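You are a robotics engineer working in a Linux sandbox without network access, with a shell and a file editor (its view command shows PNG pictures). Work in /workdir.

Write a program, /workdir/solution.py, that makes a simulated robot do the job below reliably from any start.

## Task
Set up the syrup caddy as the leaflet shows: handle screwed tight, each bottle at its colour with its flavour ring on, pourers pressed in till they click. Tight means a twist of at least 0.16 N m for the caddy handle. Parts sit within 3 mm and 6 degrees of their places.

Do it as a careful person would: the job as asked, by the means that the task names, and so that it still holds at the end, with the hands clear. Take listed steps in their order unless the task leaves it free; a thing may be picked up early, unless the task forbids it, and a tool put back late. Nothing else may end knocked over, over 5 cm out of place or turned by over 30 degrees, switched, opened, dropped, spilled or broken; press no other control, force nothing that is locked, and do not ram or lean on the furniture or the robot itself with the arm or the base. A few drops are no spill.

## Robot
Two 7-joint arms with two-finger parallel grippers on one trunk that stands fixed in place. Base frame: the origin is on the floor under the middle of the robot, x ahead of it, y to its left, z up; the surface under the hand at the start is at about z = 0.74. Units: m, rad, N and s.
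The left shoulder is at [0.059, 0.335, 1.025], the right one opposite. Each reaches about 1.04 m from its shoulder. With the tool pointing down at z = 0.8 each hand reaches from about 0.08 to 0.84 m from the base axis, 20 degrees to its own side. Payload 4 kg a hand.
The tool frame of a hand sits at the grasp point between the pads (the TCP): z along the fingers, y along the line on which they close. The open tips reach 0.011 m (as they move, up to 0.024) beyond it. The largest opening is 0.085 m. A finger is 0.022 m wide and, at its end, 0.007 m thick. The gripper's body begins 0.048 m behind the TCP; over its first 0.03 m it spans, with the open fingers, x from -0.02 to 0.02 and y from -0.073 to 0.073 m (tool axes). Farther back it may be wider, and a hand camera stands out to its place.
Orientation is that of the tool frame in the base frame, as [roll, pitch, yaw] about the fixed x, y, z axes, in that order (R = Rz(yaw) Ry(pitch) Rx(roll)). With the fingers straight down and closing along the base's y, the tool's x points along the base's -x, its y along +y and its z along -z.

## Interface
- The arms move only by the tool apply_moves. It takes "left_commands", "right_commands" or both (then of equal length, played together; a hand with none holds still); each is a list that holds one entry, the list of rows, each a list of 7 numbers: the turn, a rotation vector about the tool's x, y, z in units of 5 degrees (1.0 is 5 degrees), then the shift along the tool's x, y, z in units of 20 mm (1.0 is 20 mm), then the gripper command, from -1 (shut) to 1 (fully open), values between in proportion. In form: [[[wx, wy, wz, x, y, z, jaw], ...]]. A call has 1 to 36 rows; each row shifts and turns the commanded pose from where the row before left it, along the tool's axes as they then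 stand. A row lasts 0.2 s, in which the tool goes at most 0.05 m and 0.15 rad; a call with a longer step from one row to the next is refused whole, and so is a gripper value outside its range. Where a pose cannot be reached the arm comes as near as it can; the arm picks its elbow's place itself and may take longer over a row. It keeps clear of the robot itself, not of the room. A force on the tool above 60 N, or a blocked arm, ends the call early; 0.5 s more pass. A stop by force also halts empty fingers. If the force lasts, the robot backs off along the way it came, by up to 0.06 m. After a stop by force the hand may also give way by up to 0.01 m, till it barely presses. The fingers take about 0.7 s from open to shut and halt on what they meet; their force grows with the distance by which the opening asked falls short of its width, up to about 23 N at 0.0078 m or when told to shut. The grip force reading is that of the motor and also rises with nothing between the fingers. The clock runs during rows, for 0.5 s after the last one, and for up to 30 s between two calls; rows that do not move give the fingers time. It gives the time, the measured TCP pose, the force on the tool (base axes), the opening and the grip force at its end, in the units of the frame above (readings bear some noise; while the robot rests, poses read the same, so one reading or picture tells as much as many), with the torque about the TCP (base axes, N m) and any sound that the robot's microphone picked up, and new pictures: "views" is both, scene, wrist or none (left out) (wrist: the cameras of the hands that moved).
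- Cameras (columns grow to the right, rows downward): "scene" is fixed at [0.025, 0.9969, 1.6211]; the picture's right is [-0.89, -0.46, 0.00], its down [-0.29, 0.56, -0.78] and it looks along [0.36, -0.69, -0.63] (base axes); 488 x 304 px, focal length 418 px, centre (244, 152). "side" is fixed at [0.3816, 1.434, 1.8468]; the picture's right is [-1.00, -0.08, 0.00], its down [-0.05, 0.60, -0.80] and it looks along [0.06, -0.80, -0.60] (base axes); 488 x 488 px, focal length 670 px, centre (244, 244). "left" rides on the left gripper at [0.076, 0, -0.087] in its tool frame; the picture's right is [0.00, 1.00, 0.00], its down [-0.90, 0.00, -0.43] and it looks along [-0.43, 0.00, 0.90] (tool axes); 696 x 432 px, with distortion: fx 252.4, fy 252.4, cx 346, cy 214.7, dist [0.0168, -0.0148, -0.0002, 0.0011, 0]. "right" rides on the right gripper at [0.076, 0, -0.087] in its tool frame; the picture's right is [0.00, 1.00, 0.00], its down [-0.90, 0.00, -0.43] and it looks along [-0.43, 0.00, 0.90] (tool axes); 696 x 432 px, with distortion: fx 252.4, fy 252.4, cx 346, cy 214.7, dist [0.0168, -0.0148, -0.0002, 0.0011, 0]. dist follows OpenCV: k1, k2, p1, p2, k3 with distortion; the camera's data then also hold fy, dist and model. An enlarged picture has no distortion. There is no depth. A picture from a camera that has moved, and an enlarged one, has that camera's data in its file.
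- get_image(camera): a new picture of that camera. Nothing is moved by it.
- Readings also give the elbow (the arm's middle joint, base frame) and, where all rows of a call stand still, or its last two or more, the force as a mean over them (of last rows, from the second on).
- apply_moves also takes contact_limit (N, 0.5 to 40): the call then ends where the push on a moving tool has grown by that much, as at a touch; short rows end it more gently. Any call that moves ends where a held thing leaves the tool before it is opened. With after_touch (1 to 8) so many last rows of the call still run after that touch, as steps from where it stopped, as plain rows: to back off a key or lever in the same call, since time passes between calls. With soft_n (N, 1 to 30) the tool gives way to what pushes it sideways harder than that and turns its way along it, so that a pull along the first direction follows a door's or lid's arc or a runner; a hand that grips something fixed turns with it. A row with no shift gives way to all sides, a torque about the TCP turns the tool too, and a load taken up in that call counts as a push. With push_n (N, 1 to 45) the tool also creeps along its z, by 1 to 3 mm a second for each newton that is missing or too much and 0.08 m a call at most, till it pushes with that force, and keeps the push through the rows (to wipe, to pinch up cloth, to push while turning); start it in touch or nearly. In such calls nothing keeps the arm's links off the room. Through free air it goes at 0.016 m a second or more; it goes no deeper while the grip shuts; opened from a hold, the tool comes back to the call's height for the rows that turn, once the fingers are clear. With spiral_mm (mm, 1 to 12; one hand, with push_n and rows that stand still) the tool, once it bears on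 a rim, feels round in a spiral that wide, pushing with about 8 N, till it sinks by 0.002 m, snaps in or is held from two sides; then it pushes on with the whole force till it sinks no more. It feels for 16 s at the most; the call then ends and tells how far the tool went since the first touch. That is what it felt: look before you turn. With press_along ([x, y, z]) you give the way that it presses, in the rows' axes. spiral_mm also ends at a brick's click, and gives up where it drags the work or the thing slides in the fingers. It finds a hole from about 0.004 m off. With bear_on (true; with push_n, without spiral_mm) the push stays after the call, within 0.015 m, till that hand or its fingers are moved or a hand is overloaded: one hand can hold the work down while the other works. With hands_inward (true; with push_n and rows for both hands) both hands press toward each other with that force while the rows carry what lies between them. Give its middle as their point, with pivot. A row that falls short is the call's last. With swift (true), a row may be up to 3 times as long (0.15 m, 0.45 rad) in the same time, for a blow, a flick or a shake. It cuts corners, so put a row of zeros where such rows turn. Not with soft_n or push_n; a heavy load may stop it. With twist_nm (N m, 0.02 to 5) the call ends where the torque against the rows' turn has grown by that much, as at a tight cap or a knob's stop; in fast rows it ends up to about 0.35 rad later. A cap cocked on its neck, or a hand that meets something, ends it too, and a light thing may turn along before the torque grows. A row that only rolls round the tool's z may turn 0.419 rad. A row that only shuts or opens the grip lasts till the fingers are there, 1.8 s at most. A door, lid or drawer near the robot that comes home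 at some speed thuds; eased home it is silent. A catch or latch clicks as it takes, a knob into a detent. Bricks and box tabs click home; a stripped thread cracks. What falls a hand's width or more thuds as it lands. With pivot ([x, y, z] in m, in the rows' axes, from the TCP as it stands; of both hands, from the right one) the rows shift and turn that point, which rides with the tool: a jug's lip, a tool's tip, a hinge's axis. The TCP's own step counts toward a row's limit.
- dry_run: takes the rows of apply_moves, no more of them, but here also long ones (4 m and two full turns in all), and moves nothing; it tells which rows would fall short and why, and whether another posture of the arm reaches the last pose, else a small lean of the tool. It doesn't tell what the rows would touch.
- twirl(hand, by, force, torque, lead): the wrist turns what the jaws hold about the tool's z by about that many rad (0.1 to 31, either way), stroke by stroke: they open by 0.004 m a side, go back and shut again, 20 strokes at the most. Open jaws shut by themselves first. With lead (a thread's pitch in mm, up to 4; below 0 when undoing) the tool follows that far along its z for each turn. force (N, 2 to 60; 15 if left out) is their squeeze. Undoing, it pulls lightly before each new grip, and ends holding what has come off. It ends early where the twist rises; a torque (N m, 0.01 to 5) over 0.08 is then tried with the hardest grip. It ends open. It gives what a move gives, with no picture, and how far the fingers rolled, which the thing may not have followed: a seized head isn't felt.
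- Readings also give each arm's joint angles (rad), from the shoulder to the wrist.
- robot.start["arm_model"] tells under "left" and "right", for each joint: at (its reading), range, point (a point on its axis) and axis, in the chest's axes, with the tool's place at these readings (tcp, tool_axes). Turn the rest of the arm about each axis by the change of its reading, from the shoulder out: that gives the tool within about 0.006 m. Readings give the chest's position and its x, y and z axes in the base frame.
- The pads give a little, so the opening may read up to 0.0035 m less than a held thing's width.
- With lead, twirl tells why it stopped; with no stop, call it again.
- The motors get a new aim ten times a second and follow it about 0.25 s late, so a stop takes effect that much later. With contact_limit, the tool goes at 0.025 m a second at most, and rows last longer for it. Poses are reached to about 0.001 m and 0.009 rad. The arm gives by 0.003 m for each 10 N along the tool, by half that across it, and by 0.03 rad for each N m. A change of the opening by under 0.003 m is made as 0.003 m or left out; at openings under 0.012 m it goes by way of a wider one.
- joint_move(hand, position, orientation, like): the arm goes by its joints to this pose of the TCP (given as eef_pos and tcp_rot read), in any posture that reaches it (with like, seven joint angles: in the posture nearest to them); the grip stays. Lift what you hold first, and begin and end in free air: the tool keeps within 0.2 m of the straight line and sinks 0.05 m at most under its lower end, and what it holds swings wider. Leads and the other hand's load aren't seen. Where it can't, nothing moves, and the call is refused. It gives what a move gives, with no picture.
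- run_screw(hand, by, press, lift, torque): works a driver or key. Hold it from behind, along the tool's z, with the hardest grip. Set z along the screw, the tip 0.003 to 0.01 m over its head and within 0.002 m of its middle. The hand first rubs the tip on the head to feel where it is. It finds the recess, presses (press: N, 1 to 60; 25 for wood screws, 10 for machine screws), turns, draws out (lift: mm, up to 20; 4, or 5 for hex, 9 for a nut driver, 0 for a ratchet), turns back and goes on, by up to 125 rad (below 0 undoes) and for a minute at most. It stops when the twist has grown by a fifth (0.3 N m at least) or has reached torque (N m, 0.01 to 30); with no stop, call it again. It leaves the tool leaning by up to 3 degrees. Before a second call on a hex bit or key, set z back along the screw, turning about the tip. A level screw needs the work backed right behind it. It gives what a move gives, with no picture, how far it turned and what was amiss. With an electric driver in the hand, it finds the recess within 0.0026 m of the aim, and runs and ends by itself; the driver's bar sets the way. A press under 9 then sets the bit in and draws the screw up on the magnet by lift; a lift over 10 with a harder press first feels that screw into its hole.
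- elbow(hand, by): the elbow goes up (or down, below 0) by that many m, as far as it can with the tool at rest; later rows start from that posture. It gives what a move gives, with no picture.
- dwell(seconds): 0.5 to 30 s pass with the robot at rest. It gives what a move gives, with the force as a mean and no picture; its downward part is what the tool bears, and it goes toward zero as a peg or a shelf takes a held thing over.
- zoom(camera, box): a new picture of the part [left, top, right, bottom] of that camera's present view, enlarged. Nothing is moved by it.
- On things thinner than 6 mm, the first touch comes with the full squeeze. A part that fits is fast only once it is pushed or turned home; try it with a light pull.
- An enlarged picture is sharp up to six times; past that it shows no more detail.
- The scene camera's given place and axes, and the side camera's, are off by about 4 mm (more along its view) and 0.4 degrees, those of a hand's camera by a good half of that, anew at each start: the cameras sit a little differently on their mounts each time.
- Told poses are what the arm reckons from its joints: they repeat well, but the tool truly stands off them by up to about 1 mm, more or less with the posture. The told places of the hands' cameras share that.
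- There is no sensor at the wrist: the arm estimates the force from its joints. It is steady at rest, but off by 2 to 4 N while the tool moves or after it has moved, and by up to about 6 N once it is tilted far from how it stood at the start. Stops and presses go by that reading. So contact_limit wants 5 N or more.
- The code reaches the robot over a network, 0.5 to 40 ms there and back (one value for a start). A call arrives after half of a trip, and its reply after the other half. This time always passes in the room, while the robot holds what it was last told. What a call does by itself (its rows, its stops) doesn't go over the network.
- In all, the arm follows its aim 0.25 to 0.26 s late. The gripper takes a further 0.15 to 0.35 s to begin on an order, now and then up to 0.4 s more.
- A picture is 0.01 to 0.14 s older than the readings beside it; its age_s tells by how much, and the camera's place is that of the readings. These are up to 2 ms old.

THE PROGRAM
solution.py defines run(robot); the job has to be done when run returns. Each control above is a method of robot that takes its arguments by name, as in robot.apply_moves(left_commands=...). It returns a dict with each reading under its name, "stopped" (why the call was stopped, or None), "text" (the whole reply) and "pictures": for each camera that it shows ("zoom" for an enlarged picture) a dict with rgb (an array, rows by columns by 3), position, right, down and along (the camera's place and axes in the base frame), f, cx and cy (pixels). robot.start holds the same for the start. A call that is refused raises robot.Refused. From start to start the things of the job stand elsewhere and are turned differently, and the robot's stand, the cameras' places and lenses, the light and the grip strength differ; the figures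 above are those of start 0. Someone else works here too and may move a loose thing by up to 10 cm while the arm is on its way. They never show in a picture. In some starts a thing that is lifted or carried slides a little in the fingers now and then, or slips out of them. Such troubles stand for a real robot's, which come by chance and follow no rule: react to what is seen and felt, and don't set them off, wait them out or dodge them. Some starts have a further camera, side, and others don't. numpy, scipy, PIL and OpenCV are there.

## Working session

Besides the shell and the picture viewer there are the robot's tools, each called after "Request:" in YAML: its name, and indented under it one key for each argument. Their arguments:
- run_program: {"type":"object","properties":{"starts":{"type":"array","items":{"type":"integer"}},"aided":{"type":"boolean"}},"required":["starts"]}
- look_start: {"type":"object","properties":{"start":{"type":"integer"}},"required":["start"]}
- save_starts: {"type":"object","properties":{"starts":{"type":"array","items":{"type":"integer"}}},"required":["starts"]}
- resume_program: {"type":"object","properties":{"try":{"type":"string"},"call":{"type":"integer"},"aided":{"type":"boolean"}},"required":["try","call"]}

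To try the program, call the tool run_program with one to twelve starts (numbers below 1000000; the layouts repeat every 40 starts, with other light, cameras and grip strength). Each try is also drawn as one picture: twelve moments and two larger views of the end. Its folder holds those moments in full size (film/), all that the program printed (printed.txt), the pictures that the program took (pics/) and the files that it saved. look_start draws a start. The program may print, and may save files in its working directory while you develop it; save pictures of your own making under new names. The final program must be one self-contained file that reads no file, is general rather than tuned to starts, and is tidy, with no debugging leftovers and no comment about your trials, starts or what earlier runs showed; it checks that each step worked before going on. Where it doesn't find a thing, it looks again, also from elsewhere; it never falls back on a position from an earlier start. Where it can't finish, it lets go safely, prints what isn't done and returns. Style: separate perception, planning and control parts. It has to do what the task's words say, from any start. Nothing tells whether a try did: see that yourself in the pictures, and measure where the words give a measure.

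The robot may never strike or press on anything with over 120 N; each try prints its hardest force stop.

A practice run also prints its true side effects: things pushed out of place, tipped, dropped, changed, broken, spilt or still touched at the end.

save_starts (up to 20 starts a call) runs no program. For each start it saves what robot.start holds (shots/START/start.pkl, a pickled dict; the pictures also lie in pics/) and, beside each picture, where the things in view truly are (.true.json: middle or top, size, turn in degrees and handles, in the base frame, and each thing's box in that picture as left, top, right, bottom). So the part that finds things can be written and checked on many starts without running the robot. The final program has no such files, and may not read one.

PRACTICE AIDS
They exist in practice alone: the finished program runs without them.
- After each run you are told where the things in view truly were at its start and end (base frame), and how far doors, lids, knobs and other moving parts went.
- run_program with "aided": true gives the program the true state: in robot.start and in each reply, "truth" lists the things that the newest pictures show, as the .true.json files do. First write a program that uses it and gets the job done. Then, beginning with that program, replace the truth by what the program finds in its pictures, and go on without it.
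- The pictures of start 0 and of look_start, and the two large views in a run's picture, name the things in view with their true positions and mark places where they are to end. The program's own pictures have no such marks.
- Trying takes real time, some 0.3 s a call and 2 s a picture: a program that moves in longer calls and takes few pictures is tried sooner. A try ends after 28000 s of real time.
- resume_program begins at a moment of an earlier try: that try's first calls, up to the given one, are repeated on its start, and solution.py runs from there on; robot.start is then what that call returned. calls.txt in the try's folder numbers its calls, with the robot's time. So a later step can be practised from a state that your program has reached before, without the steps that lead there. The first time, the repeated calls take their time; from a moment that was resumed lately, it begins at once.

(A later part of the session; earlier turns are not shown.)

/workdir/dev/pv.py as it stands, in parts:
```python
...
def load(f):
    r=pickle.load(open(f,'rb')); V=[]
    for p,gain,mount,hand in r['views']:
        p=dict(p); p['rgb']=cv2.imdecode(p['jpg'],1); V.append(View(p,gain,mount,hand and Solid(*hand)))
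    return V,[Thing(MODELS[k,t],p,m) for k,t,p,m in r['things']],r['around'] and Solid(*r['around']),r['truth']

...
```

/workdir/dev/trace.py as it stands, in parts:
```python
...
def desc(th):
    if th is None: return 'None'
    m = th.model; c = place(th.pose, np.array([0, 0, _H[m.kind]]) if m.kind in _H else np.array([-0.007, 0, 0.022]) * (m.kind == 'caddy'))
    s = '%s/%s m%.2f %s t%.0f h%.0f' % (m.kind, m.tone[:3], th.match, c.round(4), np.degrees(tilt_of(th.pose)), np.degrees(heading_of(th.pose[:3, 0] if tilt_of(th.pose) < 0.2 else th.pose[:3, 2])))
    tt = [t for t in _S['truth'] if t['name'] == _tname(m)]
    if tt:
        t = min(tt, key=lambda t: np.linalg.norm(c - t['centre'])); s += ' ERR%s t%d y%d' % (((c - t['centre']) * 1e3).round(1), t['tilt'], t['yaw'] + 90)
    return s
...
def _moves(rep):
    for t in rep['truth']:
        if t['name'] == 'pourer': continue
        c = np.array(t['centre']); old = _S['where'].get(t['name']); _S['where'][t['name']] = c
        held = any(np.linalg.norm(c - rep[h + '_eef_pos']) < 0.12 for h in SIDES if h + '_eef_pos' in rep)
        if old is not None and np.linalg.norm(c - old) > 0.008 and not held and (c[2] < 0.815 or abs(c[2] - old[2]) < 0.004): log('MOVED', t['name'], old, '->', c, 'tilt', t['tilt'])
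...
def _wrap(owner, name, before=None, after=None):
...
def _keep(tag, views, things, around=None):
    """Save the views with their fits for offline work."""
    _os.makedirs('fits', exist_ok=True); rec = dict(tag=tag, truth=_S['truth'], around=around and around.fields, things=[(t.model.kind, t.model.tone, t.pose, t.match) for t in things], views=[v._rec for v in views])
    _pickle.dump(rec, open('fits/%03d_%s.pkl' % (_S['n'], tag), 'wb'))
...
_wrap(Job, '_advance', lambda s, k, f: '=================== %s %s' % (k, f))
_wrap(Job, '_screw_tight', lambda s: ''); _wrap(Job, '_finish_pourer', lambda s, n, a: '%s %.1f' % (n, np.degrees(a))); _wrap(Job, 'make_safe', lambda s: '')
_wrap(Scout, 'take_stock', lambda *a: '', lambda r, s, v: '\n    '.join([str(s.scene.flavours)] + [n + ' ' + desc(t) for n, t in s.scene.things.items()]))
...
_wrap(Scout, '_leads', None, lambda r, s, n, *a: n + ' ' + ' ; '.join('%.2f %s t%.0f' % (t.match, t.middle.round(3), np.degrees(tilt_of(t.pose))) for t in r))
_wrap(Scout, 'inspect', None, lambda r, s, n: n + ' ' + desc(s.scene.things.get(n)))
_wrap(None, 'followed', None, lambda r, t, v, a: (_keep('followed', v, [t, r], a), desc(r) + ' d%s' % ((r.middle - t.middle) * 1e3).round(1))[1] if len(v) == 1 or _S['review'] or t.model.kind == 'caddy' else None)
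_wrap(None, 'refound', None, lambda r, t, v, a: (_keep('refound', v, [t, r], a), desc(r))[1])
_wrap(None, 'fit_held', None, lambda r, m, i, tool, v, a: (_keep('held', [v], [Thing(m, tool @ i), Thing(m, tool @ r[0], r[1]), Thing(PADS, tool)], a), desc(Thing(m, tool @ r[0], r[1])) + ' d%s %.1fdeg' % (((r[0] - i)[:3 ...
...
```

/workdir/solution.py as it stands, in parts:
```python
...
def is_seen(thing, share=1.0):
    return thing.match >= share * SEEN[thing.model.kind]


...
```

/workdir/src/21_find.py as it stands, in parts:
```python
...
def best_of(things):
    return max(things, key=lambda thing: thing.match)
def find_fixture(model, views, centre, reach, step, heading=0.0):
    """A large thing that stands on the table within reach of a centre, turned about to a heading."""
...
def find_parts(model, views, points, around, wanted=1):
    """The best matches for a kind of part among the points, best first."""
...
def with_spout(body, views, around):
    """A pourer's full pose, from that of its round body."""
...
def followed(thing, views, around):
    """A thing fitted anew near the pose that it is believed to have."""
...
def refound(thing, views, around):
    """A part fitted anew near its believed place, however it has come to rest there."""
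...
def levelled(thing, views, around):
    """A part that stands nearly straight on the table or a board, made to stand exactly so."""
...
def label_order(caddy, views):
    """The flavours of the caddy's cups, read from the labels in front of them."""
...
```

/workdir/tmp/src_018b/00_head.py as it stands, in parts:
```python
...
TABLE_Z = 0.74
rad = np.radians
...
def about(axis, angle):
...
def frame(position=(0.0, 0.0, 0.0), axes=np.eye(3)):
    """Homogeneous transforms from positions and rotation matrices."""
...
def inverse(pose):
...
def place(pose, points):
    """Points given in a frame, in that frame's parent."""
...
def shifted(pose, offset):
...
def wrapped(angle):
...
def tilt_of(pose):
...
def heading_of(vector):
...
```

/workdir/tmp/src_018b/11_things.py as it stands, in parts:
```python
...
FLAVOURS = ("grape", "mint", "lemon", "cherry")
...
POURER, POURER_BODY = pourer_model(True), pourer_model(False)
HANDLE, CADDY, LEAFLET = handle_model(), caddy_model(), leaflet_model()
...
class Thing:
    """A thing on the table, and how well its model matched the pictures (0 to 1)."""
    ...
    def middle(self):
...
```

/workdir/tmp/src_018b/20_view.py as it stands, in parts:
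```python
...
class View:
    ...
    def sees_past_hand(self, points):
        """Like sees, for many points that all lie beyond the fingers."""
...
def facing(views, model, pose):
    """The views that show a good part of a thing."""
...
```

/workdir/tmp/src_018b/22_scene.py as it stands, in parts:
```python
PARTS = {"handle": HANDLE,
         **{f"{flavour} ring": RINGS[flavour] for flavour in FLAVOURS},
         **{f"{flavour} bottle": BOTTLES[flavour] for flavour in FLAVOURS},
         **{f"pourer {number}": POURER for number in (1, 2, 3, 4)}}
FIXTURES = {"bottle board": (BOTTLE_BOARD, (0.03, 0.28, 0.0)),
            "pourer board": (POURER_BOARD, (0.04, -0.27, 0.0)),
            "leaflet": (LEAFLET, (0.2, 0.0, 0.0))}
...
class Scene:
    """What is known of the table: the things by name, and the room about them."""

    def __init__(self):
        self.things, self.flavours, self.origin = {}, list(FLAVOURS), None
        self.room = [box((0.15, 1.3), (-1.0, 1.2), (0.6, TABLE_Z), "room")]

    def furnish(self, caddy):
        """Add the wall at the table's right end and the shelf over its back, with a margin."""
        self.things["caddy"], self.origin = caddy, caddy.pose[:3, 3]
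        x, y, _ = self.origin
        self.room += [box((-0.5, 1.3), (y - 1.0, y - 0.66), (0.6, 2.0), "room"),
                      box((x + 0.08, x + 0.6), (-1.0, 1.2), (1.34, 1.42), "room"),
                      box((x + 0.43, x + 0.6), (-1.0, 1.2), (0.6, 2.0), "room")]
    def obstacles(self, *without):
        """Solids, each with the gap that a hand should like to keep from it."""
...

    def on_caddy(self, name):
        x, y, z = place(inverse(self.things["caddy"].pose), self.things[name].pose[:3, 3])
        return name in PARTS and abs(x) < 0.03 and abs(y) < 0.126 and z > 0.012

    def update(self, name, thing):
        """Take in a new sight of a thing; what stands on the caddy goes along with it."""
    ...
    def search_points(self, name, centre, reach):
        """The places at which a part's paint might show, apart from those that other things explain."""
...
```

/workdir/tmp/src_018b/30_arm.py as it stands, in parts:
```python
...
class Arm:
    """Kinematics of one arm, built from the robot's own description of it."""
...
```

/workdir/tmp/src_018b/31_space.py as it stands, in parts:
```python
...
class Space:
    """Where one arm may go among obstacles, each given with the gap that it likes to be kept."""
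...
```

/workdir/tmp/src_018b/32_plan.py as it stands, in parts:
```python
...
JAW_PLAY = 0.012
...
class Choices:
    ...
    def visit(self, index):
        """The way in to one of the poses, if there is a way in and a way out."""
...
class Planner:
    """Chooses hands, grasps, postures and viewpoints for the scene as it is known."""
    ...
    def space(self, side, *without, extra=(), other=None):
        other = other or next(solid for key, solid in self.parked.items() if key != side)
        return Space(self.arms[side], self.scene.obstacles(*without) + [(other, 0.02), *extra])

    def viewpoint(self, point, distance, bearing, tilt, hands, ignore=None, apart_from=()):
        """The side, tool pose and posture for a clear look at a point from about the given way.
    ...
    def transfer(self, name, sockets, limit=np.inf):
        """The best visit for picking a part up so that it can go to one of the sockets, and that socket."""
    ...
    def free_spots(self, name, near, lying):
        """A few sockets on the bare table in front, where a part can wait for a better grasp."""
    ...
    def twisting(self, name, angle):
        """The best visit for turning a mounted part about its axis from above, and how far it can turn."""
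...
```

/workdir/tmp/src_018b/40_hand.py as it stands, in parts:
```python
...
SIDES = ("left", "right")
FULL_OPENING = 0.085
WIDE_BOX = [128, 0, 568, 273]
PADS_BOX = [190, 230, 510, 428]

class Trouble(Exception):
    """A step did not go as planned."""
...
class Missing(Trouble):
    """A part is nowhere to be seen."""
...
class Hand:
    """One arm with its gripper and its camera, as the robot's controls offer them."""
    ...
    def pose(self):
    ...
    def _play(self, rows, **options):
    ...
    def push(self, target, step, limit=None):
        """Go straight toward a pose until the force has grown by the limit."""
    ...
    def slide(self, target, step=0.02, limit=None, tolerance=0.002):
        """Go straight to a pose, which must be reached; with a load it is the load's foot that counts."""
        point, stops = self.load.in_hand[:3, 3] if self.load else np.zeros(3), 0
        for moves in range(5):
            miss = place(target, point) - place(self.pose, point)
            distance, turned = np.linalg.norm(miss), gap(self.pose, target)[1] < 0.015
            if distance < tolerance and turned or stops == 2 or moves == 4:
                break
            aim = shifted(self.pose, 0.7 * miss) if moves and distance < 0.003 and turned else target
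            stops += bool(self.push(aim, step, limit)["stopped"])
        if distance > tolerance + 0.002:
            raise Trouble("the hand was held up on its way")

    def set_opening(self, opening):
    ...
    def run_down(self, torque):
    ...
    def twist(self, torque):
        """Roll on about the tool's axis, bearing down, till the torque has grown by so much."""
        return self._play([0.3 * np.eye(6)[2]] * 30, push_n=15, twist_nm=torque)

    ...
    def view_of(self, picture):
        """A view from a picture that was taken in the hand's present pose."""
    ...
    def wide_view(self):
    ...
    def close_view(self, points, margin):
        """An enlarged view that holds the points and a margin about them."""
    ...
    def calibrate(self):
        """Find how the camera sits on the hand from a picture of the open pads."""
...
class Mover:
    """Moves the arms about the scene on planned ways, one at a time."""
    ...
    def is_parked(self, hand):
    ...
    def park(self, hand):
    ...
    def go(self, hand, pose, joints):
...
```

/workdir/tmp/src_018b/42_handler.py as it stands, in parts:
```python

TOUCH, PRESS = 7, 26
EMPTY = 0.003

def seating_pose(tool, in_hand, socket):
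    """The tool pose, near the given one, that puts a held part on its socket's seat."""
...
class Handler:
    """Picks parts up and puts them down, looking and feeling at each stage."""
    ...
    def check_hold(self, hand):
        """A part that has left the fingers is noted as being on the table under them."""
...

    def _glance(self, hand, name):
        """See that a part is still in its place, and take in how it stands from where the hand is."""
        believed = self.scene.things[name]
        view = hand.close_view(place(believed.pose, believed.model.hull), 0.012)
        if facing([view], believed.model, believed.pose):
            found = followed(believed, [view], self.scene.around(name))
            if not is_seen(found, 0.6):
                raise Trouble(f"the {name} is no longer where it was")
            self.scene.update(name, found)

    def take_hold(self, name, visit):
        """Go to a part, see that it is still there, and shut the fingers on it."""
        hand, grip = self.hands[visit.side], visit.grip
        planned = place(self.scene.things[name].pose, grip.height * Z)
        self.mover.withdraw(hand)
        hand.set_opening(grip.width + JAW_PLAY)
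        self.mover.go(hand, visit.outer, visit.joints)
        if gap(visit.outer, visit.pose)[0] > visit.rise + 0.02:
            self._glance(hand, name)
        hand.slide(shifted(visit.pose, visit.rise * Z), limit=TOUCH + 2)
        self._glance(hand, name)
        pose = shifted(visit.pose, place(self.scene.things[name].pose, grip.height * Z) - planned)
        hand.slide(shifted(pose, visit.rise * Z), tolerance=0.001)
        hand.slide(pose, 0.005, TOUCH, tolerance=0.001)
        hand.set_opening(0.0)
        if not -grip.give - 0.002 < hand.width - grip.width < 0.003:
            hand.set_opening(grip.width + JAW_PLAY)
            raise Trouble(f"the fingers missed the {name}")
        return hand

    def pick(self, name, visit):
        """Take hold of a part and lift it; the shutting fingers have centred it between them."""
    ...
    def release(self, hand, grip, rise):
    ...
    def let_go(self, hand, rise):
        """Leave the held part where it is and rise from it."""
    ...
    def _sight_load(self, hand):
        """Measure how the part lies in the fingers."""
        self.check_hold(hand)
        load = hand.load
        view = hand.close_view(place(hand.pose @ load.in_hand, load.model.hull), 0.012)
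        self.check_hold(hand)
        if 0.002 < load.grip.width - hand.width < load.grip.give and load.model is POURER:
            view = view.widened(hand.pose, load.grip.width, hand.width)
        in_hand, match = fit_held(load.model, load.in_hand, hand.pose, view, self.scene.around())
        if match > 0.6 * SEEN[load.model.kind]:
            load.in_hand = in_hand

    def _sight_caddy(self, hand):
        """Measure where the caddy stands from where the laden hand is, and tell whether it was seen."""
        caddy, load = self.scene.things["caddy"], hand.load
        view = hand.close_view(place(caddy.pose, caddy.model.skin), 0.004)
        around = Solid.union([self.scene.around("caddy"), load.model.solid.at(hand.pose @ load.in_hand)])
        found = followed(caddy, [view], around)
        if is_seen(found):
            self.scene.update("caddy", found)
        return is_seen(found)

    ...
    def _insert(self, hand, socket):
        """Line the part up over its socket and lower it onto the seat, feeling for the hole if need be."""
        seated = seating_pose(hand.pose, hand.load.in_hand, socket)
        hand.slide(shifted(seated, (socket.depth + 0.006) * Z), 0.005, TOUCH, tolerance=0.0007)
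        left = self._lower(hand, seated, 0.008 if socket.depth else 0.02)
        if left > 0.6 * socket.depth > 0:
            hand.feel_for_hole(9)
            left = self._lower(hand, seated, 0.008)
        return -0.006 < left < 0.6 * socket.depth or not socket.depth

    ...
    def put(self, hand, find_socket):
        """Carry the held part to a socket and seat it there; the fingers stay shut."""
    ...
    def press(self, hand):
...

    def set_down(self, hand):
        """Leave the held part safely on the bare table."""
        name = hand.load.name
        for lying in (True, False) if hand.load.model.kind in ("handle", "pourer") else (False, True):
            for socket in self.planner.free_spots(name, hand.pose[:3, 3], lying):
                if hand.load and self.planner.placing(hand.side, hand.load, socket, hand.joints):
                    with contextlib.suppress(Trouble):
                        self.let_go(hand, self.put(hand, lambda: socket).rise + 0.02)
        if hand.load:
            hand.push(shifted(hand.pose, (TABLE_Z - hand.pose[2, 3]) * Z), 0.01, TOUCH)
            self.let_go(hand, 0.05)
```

```bash
cd /workdir; python3 - <<'EOF'
def sub(path, old, new, count=1):
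    s = open(path).read()
    assert old in s, (path, old)
    open(path, 'w').write(s.replace(old, new, count))

# ---- scene
f = 'src/22_scene.py'
sub(f, '''    """What is known of the table: the things by name, and the room about them."""

    def __init__(self):
        self.things, self.flavours, self.origin = {}, list(FLAVOURS), None
''', '''    """What is known of the table: the things by name, one that is only suspected, and the room about them."""

    def __init__(self):
        self.things, self.suspect, self.flavours, self.origin = {}, None, list(FLAVOURS), None
''')
sub(f, '''    def on_caddy(self, name):''', '''    def is_another(self, name, thing):
        """Whether a thing that was taken for the named part is known under another name."""
        return any(other != name and known.model.kind == thing.model.kind
                   and np.linalg.norm(known.middle - thing.middle) < 0.02 for other, known in self.things.items())

    def on_caddy(self, name):''')
f = 'src/32_plan.py'
sub(f, '''        return Space(self.arms[side], self.scene.obstacles(*without) + [(other, 0.02), *extra])''',
'''        suspect = [(self.scene.suspect.solid, 0.01)] if self.scene.suspect else []
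        return Space(self.arms[side], self.scene.obstacles(*without) + [(other, 0.02), *suspect, *extra])''')

# ---- hand
f = 'src/40_hand.py'
sub(f, '''        """Go straight to a pose, which must be reached; with a load it is the load's foot that counts."""
        point, stops = self.load.in_hand[:3, 3] if self.load else np.zeros(3), 0
''', '''        """Go straight to a pose, or else back again; with a load it is the load's foot that counts."""
        start, point, stops = self.pose, self.load.in_hand[:3, 3] if self.load else np.zeros(3), 0
''')
sub(f, '''        if distance > tolerance + 0.002:
            raise''', '''        if distance > tolerance + 0.002:
            self.push(start, step, 2 * TOUCH)
            raise''')
sub(f, '''FULL_OPENING = 0.085
''', '''FULL_OPENING = 0.085
TOUCH, PRESS = 7, 26
''')
sub('src/42_handler.py', '''TOUCH, PRESS = 7, 26
''', '')
EOF
cat > src/41_scout.py <<'EOF'


LIKELY, SEEN, SURE = 0.2, 0.42, 0.62
SURVEY = [(-0.05, 0.10, 10, 15), (0.12, 0.16, 25, 28), (0.12, 0.32, -20, 28), (-0.05, 0.32, -30, 18)]
NEAR_EDGE_SURVEY = [(-0.2, 0.42, -40, 15), (-0.2, 0.12, 0, 12)]
WORK_AREA, WHOLE_TABLE = (0.4, 0.52), (0.4, 0.65)


class Scout:
    """Takes the hands' cameras to where they are needed, and keeps the scene up to date."""

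    def __init__(self, hands, scene, planner, mover):
        self.hands, self.scene, self.planner, self.mover = hands, scene, planner, mover
        self.surveys = 0

    def _aim(self, point, distance, bearing, tilt, sides=SIDES, **options):
        """Bring a free hand's camera to bear on a point; the hand that is out already is preferred."""
        free = {side: (hand.joints, round(hand.width, 3), 0.8 * self.mover.is_parked(hand))
                for side, hand in self.hands.items() if not hand.load and side in sides}
        for scale in (1.0, 1.25, 1.5):
            found = self.planner.viewpoint(point, scale * distance, rad(bearing), rad(tilt), free, **options)
            if found:
                self.mover.go(self.hands[found[0]], *found[1:])
                return self.hands[found[0]]
        raise Trouble("no viewpoint was found")

    def _survey(self):
        """Wide views of the whole table; each survey looks from somewhat other ways."""
        views, swing = [], (0, 30, -30)[self.surveys % 3]
        for side, sign in zip(SIDES, (1, -1)):
            for x, y, bearing, tilt in SURVEY + NEAR_EDGE_SURVEY * (self.surveys > 0):
                point = self.scene.origin + (x, sign * y, 0.03)
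                with contextlib.suppress(Trouble):
                    views.append(self._aim(point, 0.38, sign * (bearing + swing), tilt, [side]).wide_view())
        self.surveys += 1
        self._check_fixtures(views)
        return views

    def _find_caddy(self, start_views):
        views = start_views
        for x, y in ((0.55, 0.15), (0.55, -0.15), (0.65, 0.0), (0.45, 0.0)):
            caddy = find_fixture(CADDY, views[-2:], (0.58, 0.03), (0.2, 0.3), 0.008)
            if caddy.match > SEEN:
                return caddy
            views = views + [self._aim(np.array([x, y, TABLE_Z]), 0.42, 0, 15).wide_view()]
        raise Trouble("the caddy was not found")

    def _check_fixtures(self, views):
        """Find again those of the large things that the views show to be gone from their places."""
        for name, thing in list(self.scene.things.items()):
            near = [view for view in views if view.sees_past_hand(place(thing.pose, thing.model.skin)).mean() > 0.6]
            if name not in PARTS and near:
                found = followed(thing, near, self.scene.around(name))
                if found.match < SURE:
                    heading = heading_of(thing.pose[:3, 0])
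                    found = best_of([found, find_fixture(thing.model, near, thing.middle, 0.12, 0.008, heading)])
                if found.match > SEEN:
                    self.scene.update(name, found)

    def _leads(self, name, views, centre, reach, wanted=1):
        """The likely poses of a part, best first."""
        model = POURER_BODY if PARTS[name] is POURER else PARTS[name]
        points = self.scene.search_points(name, centre, reach)
        return [Thing(PARTS[name], lead.pose, lead.match)
                for lead in find_parts(model, views, points, self.scene.around(name), wanted)
                if lead.match > LIKELY and not self.scene.is_another(name, lead)]

    def take_stock(self, start_views):
        """Find everything on the table, and have a closer look at what is not plain."""
        self.scene.furnish(self._find_caddy(start_views))
        views = self._survey()
        for name, (model, offset) in FIXTURES.items():
            self.scene.things[name] = find_fixture(model, views, self.scene.origin + offset, (0.08, 0.1), 0.01)
        self.scene.flavours = label_order(self.scene.things["caddy"], views)
        views += start_views
        for name in PARTS:
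            if name not in self.scene.things:
                alike = [other for other in PARTS if PARTS[other] is PARTS[name]]
                self.scene.things.update(zip(alike, self._leads(name, views, self.scene.origin, WORK_AREA, len(alike))))
        for name in sorted(PARTS, key=lambda name: (PARTS[name].kind != "bottle", PARTS[name] is POURER)):
            if name not in self.scene.things or self.scene.things[name].match < SURE:
                with contextlib.suppress(Trouble):
                    self.locate(name, views)

    def _close_look(self, name, lead):
        """Fit a part to close views from two sides, in doubt from three."""
        views, around = [], self.scene.around(name)
        found = Thing(POURER_BODY if lead.model is POURER else lead.model, lead.pose)
        for bearing in (35, -35, 0):
            points = place(found.pose, lead.model.hull)
            hand = self._aim(points.mean(0), 0.21 + lead.model.radius / 2, bearing, 36, ignore=name,
                             apart_from=[view.eye for view in views])
            views.append(hand.close_view(points, 0.03))
            if len(views) > 1:
                found = refound(found, views, around)
                if not LIKELY < found.match < SURE:
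                    break
        if found.match < SEEN:
            return found
        return levelled(with_spout(found, views, around) if lead.model is POURER else found, views, around)

    def _follow_up(self, name, leads):
        """Look closely at one lead after the other, till the part is found."""
        for lead in leads[:3]:
            self.scene.suspect = lead
            try:
                found = self._close_look(name, lead)
            finally:
                self.scene.suspect = None
            if found.match > SEEN and not self.scene.is_another(name, found):
                self.scene.update(name, found)
                return True
        return False

    def look_round(self, point):
        views = [self._aim(point, 0.36, bearing, 22).wide_view() for bearing in (-40, 40)]
        self._check_fixtures(views)
        return views

    def look_at_caddy(self):
        return self.look_round(self.scene.things["caddy"].middle)

    def _search(self, name, views, mounted):
        """Lists of leads to a part: where it was, then near there, then all over the table."""
        known = self.scene.things
        if name in known:
            yield [known[name]]
            if self.scene.on_caddy(name):
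                self.look_at_caddy()
                yield [known[name]]
        if mounted:
            return
        if views:
            yield self._leads(name, views, self.scene.origin, WORK_AREA)
        if name in known:
            spot = np.r_[known[name].middle[:2], TABLE_Z + 0.03]
            yield self._leads(name, self.look_round(spot), spot, 0.17)
        for _ in range(2):
            yield self._leads(name, self._survey(), self.scene.origin, WHOLE_TABLE)

    def locate(self, name, views=None, mounted=False):
        """A part as a close look shows it; one that is mounted fast is only looked for on the caddy."""
        if not any(self._follow_up(name, leads) for leads in self._search(name, views, mounted)):
            raise Missing(f"the {name} was not found")
        return self.scene.things[name]
EOF
python3 - <<'EOF'
def sub(path, old, new, count=1):
    s = open(path).read()
    assert old in s, (path, old)
    open(path, 'w').write(s.replace(old, new, count))
f='/workdir/src/42_handler.py'
sub(f, '''    def _glance(self, hand, name):
        """See that a part is still in its place, and take in how it stands from where the hand is."""
        believed = self.scene.things[name]
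        view = hand.close_view(place(believed.pose, believed.model.hull), 0.012)
        if facing([view], believed.model, believed.pose):
            found = followed(believed, [view], self.scene.around(name))
            if not is_seen(found, 0.6):
                raise Trouble(f"the {name} is no longer where it was")
            self.scene.update(name, found)
''', '''    def glance(self, hand, name):
        """A part as it shows from where the hand is, or None if its place is out of view."""
        believed = self.scene.things[name]
        views = facing([hand.close_view(place(believed.pose, believed.model.hull), 0.012)], believed.model, believed.pose)
        return followed(believed, views, self.scene.around(name)) if views else None

    def _keep_sight(self, hand, name):
        found = self.glance(hand, name)
        if found and found.match < (LIKELY + SEEN) / 2:
            raise Trouble(f"the {name} is no longer where it was")
        if found:
            self.scene.update(name, found)
''')
sub(f, '''            self._glance(hand, name)
        hand.slide(shifted(visit.pose, visit.rise * Z), limit=TOUCH + 2)
        self._glance(hand, name)''', '''            self._keep_sight(hand, name)
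        hand.slide(shifted(visit.pose, visit.rise * Z), limit=TOUCH + 2)
        self._keep_sight(hand, name)''')
sub(f, '''        if match > 0.6 * SEEN[load.model.kind]:''', '''        if match > (LIKELY + SEEN) / 2:''')
sub(f, '''        if is_seen(found):
            self.scene.update("caddy", found)
        return is_seen(found)''', '''        if found.match > GLIMPSED:
            self.scene.update("caddy", found)
        return found.match > GLIMPSED''')
s=open(f).read().replace('(LIKELY + SEEN) / 2','GLIMPSED'); open(f,'w').write(s)
sub('/workdir/src/41_scout.py','LIKELY, SEEN, SURE = 0.2, 0.42, 0.62','LIKELY, GLIMPSED, SEEN, SURE = 0.2, 0.33, 0.42, 0.62')
EOF
```

```text
(no output)
```

```bash
cd /workdir; cat > src/50_job.py <<'EOF'


# ======================================================================================
# The job
# ======================================================================================

TRIES = 6
OFF_SEAT, ON_SEAT, SPOUT_TOLERANCE = 0.007, 0.002, rad(2.5)
RUN_DOWN_TORQUE, TIGHT_TORQUE = 0.12, 0.32


def seat_error(thing, socket):
    """How far a part is beside its seat and above it, or endless values if it leans."""
    offset = thing.pose[:3, 3] - socket.pose[:3, 3]
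    return (np.linalg.norm(offset[:2]), abs(offset[2])) if tilt_of(thing.pose) < rad(8) else (np.inf, np.inf)


def spout_error(thing, socket):
    """The angle by which a part has to be turned on its seat."""
    return socket.keyed * wrapped(heading_of(socket.pose[:3, 0]) - heading_of(thing.pose[:3, 0]))


class Job:
    """The leaflet's steps in their order, each checked and tried again where it failed."""

    def __init__(self, robot):
        readings, start = dict(robot.start), robot.start
        chest = frame(start["chest position"], np.array(start["chest axes"]).T)
        self.hands = {side: Hand(robot, readings, side) for side in SIDES}
        self.scene = Scene()
        self.planner = Planner({side: Arm(start["arm_model"][side], chest) for side in SIDES}, self.scene)
        self.mover = Mover(self.hands, self.planner)
        self.scout = Scout(self.hands, self.scene, self.planner, self.mover)
        self.handler = Handler(self.hands, self.scene, self.planner, self.mover, self.scout)
        self.start_pictures = start["pictures"]
        self.fast, self.pourers, self.done = set(), {}, set()

    def open_steps(self):
        """The steps that are not done yet; the inner cups come before the outer ones."""
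        order = [self.scene.flavours[cup] for cup in (1, 2, 0, 3)]
        steps = [("handle", None), *itertools.product(("bottle", "ring", "pourer"), order)]
        return [step for step in steps if step not in self.done]

    def do(self):
        for hand in self.hands.values():
            hand.calibrate()
        self.scout.take_stock([hand.view_of(self.start_pictures[side]) for side, hand in self.hands.items()])
        self._work_through()
        for _ in range(2):
            self._review()
            if not self.open_steps():
                break
            self._work_through()

    def _work_through(self):
        for kind, flavour in self.open_steps():
            before = {"ring": "bottle", "pourer": "ring"}.get(kind)
            if not before or (before, flavour) in self.done:
                self._persist(kind, flavour)

    def _review(self):
        """Look over the whole caddy; steps whose parts do not show in their places are opened again."""
        views = self.scout.look_at_caddy()
        for kind, flavour in list(self.done):
            name = self._name(kind, flavour)
            found = followed(self.scene.things[name], views, self.scene.around(name))
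            if found.match < GLIMPSED or max(seat_error(found, self.scene.socket(kind, flavour))) > OFF_SEAT:
                self.done.remove((kind, flavour))

    def _persist(self, kind, flavour):
        failures = 0
        for _ in range(2 * TRIES):
            self.planner.variety = 0.4 * failures
            try:
                if self._advance(kind, flavour):
                    self.done.add((kind, flavour))
                    break
            except Trouble as trouble:
                print(f"{flavour or 'caddy'} {kind}: {trouble}")
                failures += TRIES if isinstance(trouble, Missing) else 1
                self.make_safe()
                if failures >= TRIES:
                    break
        self.planner.variety = 0.0

    def _name(self, kind, flavour):
        """The part for a step; the pourers are all alike, and the standing, near ones go first."""
        if kind != "pourer":
            return f"{flavour} {kind}" if flavour else kind
        if flavour not in self.pourers:
            free = [name for name in PARTS if PARTS[name] is POURER and name not in self.pourers.values()]
            self.pourers[flavour] = min(free, key=lambda name: (
                (tilt_of(self.scene.things[name].pose) > rad(20), self.scene.things[name].pose[0, 3])
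                if name in self.scene.things else (2, 0.0)))
        return self.pourers[flavour]

    def _advance(self, kind, flavour):
        """Look at a part and do the next thing that it needs; true once it needs nothing."""
        name, find_socket = self._name(kind, flavour), functools.partial(self.scene.socket, kind, flavour)
        thing = self.scout.locate(name, mounted=name in self.fast)
        pose, (beside, above) = thing.pose, seat_error(thing, find_socket())
        if above < OFF_SEAT < beside < 0.11:
            self.scout.look_at_caddy()
            thing.pose = pose
        action = self._need(name, find_socket())
        if action:
            hand = action(name, find_socket)
            if self._need(name, find_socket()) or not self._shows_seated(hand, name, find_socket()):
                return False
        self.scene.things[name].pose = find_socket().pose
        return True

    def _need(self, name, socket):
        """What is to be done next with a part, as far as it is known, or None."""
        thing = self.scene.things[name]
        if name not in self.fast:
            if max(seat_error(thing, socket)) > OFF_SEAT:
                return self._bring
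            return {"handle": self._screw_tight, "pourer": self._finish_pourer}.get(thing.model.kind)
        return self._finish_pourer if abs(spout_error(thing, socket)) > SPOUT_TOLERANCE else None

    def _shows_seated(self, hand, name, socket):
        """Whether a part that the hand has just left shows right on its seat."""
        self.scene.things[name].pose = socket.pose
        found = self.handler.glance(hand, name)
        return (found and found.match > SEEN and max(seat_error(found, socket)) < ON_SEAT
                and abs(spout_error(found, socket)) < SPOUT_TOLERANCE)

    def _bring(self, name, find_socket):
        """Take a part to its socket, or else to a spot from which that can be done."""
        thing = self.scene.things[name]
        plan = self.planner.transfer(name, [find_socket()])
        for lying in (True,) if thing.model.kind in ("handle", "pourer") else (False, True):
            plan = plan or self.planner.transfer(name, self.planner.free_spots(name, thing.middle, lying))
        if not plan:
            raise Trouble(f"no grasp was found for the {name}")
        visit, socket = plan
        hand = self.handler.pick(name, visit)
        with self._listening(hand, name):
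            visit = self.handler.put(hand, find_socket if socket.depth else lambda: socket)
            if socket.keyed:
                self.handler.press(hand)
            self.handler.let_go(hand, visit.rise)
        return hand

    @contextlib.contextmanager
    def _listening(self, hand, name):
        """A pourer that is heard to click while the hand works on it is fast."""
        clicks = hand.clicks
        try:
            yield
        finally:
            if hand.clicks > clicks and PARTS[name] is POURER:
                self.fast.add(name)

    def _take_from_above(self, name, angle):
        plan = self.planner.twisting(name, angle)
        if not plan:
            raise Trouble(f"the {name} cannot be reached from above")
        return self.handler.take_hold(name, plan[0]), *plan

    def _screw_tight(self, name, _):
        """Run the handle down till it has stopped twice, then twist it till the torque is felt."""
        hand, visit, _ = self._take_from_above(name, 0.0)
        runs = (hand.run_down(RUN_DOWN_TORQUE)["stopped"] for _ in range(6))
        if len(list(itertools.islice(filter(None, runs), 2))) == 2:
            hand.set_opening(0.0)
            if any([hand.twist(TIGHT_TORQUE) for _ in range(2)]):
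                self.fast.add(name)
        self.handler.release(hand, visit.grip, 0.04)
        return hand

    def _finish_pourer(self, name, find_socket):
        """Turn the spout toward the labels, and press the pourer in if it has not clicked."""
        hand, visit, angle = self._take_from_above(name, spout_error(self.scene.things[name], find_socket()))
        thing = self.scene.things[name]
        axis = frame(thing.pose[:3, 3])
        with self._listening(hand, name):
            for part in np.diff(np.linspace(0, angle, 2 + int(abs(angle) / 0.5))):
                motion = axis @ frame(axes=about(Z, part)) @ inverse(axis)
                hand.slide(motion @ hand.pose)
                thing.pose = motion @ thing.pose
            if name not in self.fast:
                self.handler.press(hand)
            self.handler.release(hand, visit.grip, visit.rise)
        return hand

    def make_safe(self):
        """Back off, put down what is held, and bring the open hands into free air."""
        for hand in self.hands.values():
            for measure in (self.handler.back_off, self.handler.set_down, self.mover.withdraw):
                with contextlib.suppress(Trouble):
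                    measure(hand)

    def finish(self):
        self.make_safe()
        for hand in self.hands.values():
            with contextlib.suppress(Trouble):
                self.mover.park(hand)
        undone = [f"{flavour or 'caddy'} {kind}" for kind, flavour in self.open_steps()]
        print("Not done: " + ", ".join(undone) if undone else "The caddy is set up.")


def run(robot):
    job = Job(robot)
    try:
        job.do()
    except Trouble as trouble:
        print(trouble)
    finally:
        job.finish()
EOF
python3 - <<'EOF'
def sub(path, old, new, count=1):
    s = open(path).read()
    assert old in s, (path, old)
    open(path, 'w').write(s.replace(old, new, count))
f='/workdir/src/42_handler.py'
sub(f, '''    def set_down(self, hand):
        """Leave the held part safely on the bare table."""
        name = hand.load.name
''', '''    def back_off(self, hand):
        """Open fingers that carry nothing, and rise a little, feeling the way."""
        if not hand.load and not hand.opening:
            hand.set_opening(min(hand.width + JAW_PLAY, FULL_OPENING))
        if hand.pose[2, 3] < TABLE_Z + 0.27:
            hand.push(shifted(hand.pose, 0.04 * Z), 0.005, TOUCH + 2)
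        if hand.load:
            self.check_hold(hand)

    def set_down(self, hand):
        """Leave a held part safely on the bare table."""
        if not hand.load:
            return
        name = hand.load.name
''')
sub(f, '''        seated = seating_pose(hand.pose, hand.load.in_hand, socket)
        hand.slide(shifted(seated, (socket.depth + 0.006) * Z)''', '''        seated, clicks = seating_pose(hand.pose, hand.load.in_hand, socket), hand.clicks
        hand.slide(shifted(seated, (socket.depth + 0.006) * Z)''')
sub(f, '''        return -0.006 < left < 0.6 * socket.depth or not socket.depth''', '''        return -0.006 < left < 0.6 * socket.depth or hand.clicks > clicks or not socket.depth''')
f='/workdir/src/40_hand.py'
sub(f, '''        """Roll on about the tool's axis, bearing down, till the torque has grown by so much."""
        return self._play([0.3 * np.eye(6)[2]] * 30, push_n=15, twist_nm=torque)''',
'''        """Roll on about the tool's axis, bearing down; true if that ended where the torque had grown by so much."""
        return "torque" in (self._play([0.3 * np.eye(6)[2]] * 30, push_n=15, twist_nm=torque)["stopped"] or "")''')
f='/workdir/dev/trace.py'
sub(f, "if t['name'] == 'pourer': continue", "if t['name'] in ('pourer', 'thumb nut'): continue")
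sub(f, "_wrap(Job, '_screw_tight', lambda s: ''); _wrap(Job, '_finish_pourer', lambda s, n, a: '%s %.1f' % (n, np.degrees(a)))", "_wrap(Job, '_screw_tight', lambda *a: ''); _wrap(Job, '_shows_seated', None, lambda r, *a: str(r)); _wrap(Job, '_finish_pourer', lambda s, n, f: '%s %.1f' % (n, np.degrees(spout_error(s.scene.things[n], f()))))")
sub(f, "_wrap(Scout, 'inspect', None, lambda r, s, n: n + ' ' + desc(s.scene.things.get(n)))", "_wrap(Scout, '_close_look', None, lambda r, s, n, l: n + ' ' + desc(r))")
sub(f, "lambda r, t, v, a: (_keep('refound', v, [t, r], a), desc(r))[1])", "lambda r, t, v, a: (_keep('refound', v, [t, r], a), desc(r) if r.match < SURE else None)[1])")
EOF
grep -n "twirl\|twist" runs/018_start25/log.txt | cut -c1-330; grep -n "is_seen\|is_sure\|inspect" src/*.py dev/trace.py; dev/build.sh
```

```text
102: 414.4 #123    = twisting left h0.143 at [0.537 0.099 0.92 ] lean 0 cam-0.0 out [0.    0.    0.058] by 0 
107: 496.3 #132    . twirl l {'torque': 0.12} [0.5376 0.0998 0.9181] F [-2.6, 2.1, -0.3] Tz 0.04 w 0.0479 0.1 fingers rolled: 15.01 | strokes: 6
108: 561.5 #133    . twirl l {'torque': 0.12} [0.5371 0.1001 0.9167] F [-1.3, -0.8, -0.7] Tz 0.0 w 0.0476 0.0 fingers rolled: 9.652 | strokes: 6 | stopped: the twist at the wrist rose to the torque asked for
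109: 566.5 #135    . apply l {'push_n': 15, 'twist_nm': 0.32} [0.537  0.1002 0.9164] F [0.1, 0.5, -2.0] Tz 0.06 w 0.0311 27.2 stopped in row 8 (left hand): the torque grew by the amount asked
114: 585.5 #142    = twisting left h0.143 at [0.536 0.099 0.918] lean 0 cam-0.0 out [0.    0.    0.058] by 0 
120: 615.4 #152    . twirl l {'torque': 0.12} [0.537  0.1004 0.9179] F [-0.3, 1.9, -1.6] Tz -0.03 w 0.0479 0.1 fingers rolled: 0.0 | strokes: 2 | stopped: the twist at the wrist rose to the torque asked for
121: 617.9 #154    . apply l {'push_n': 15, 'twist_nm': 0.32} [0.5371 0.1002 0.9178] F [-1.8, 0.1, -1.3] Tz -0.31 w 0.0319 27.1 stopped in row 2 (left hand): the torque grew by the amount asked
2241 solution.py
```

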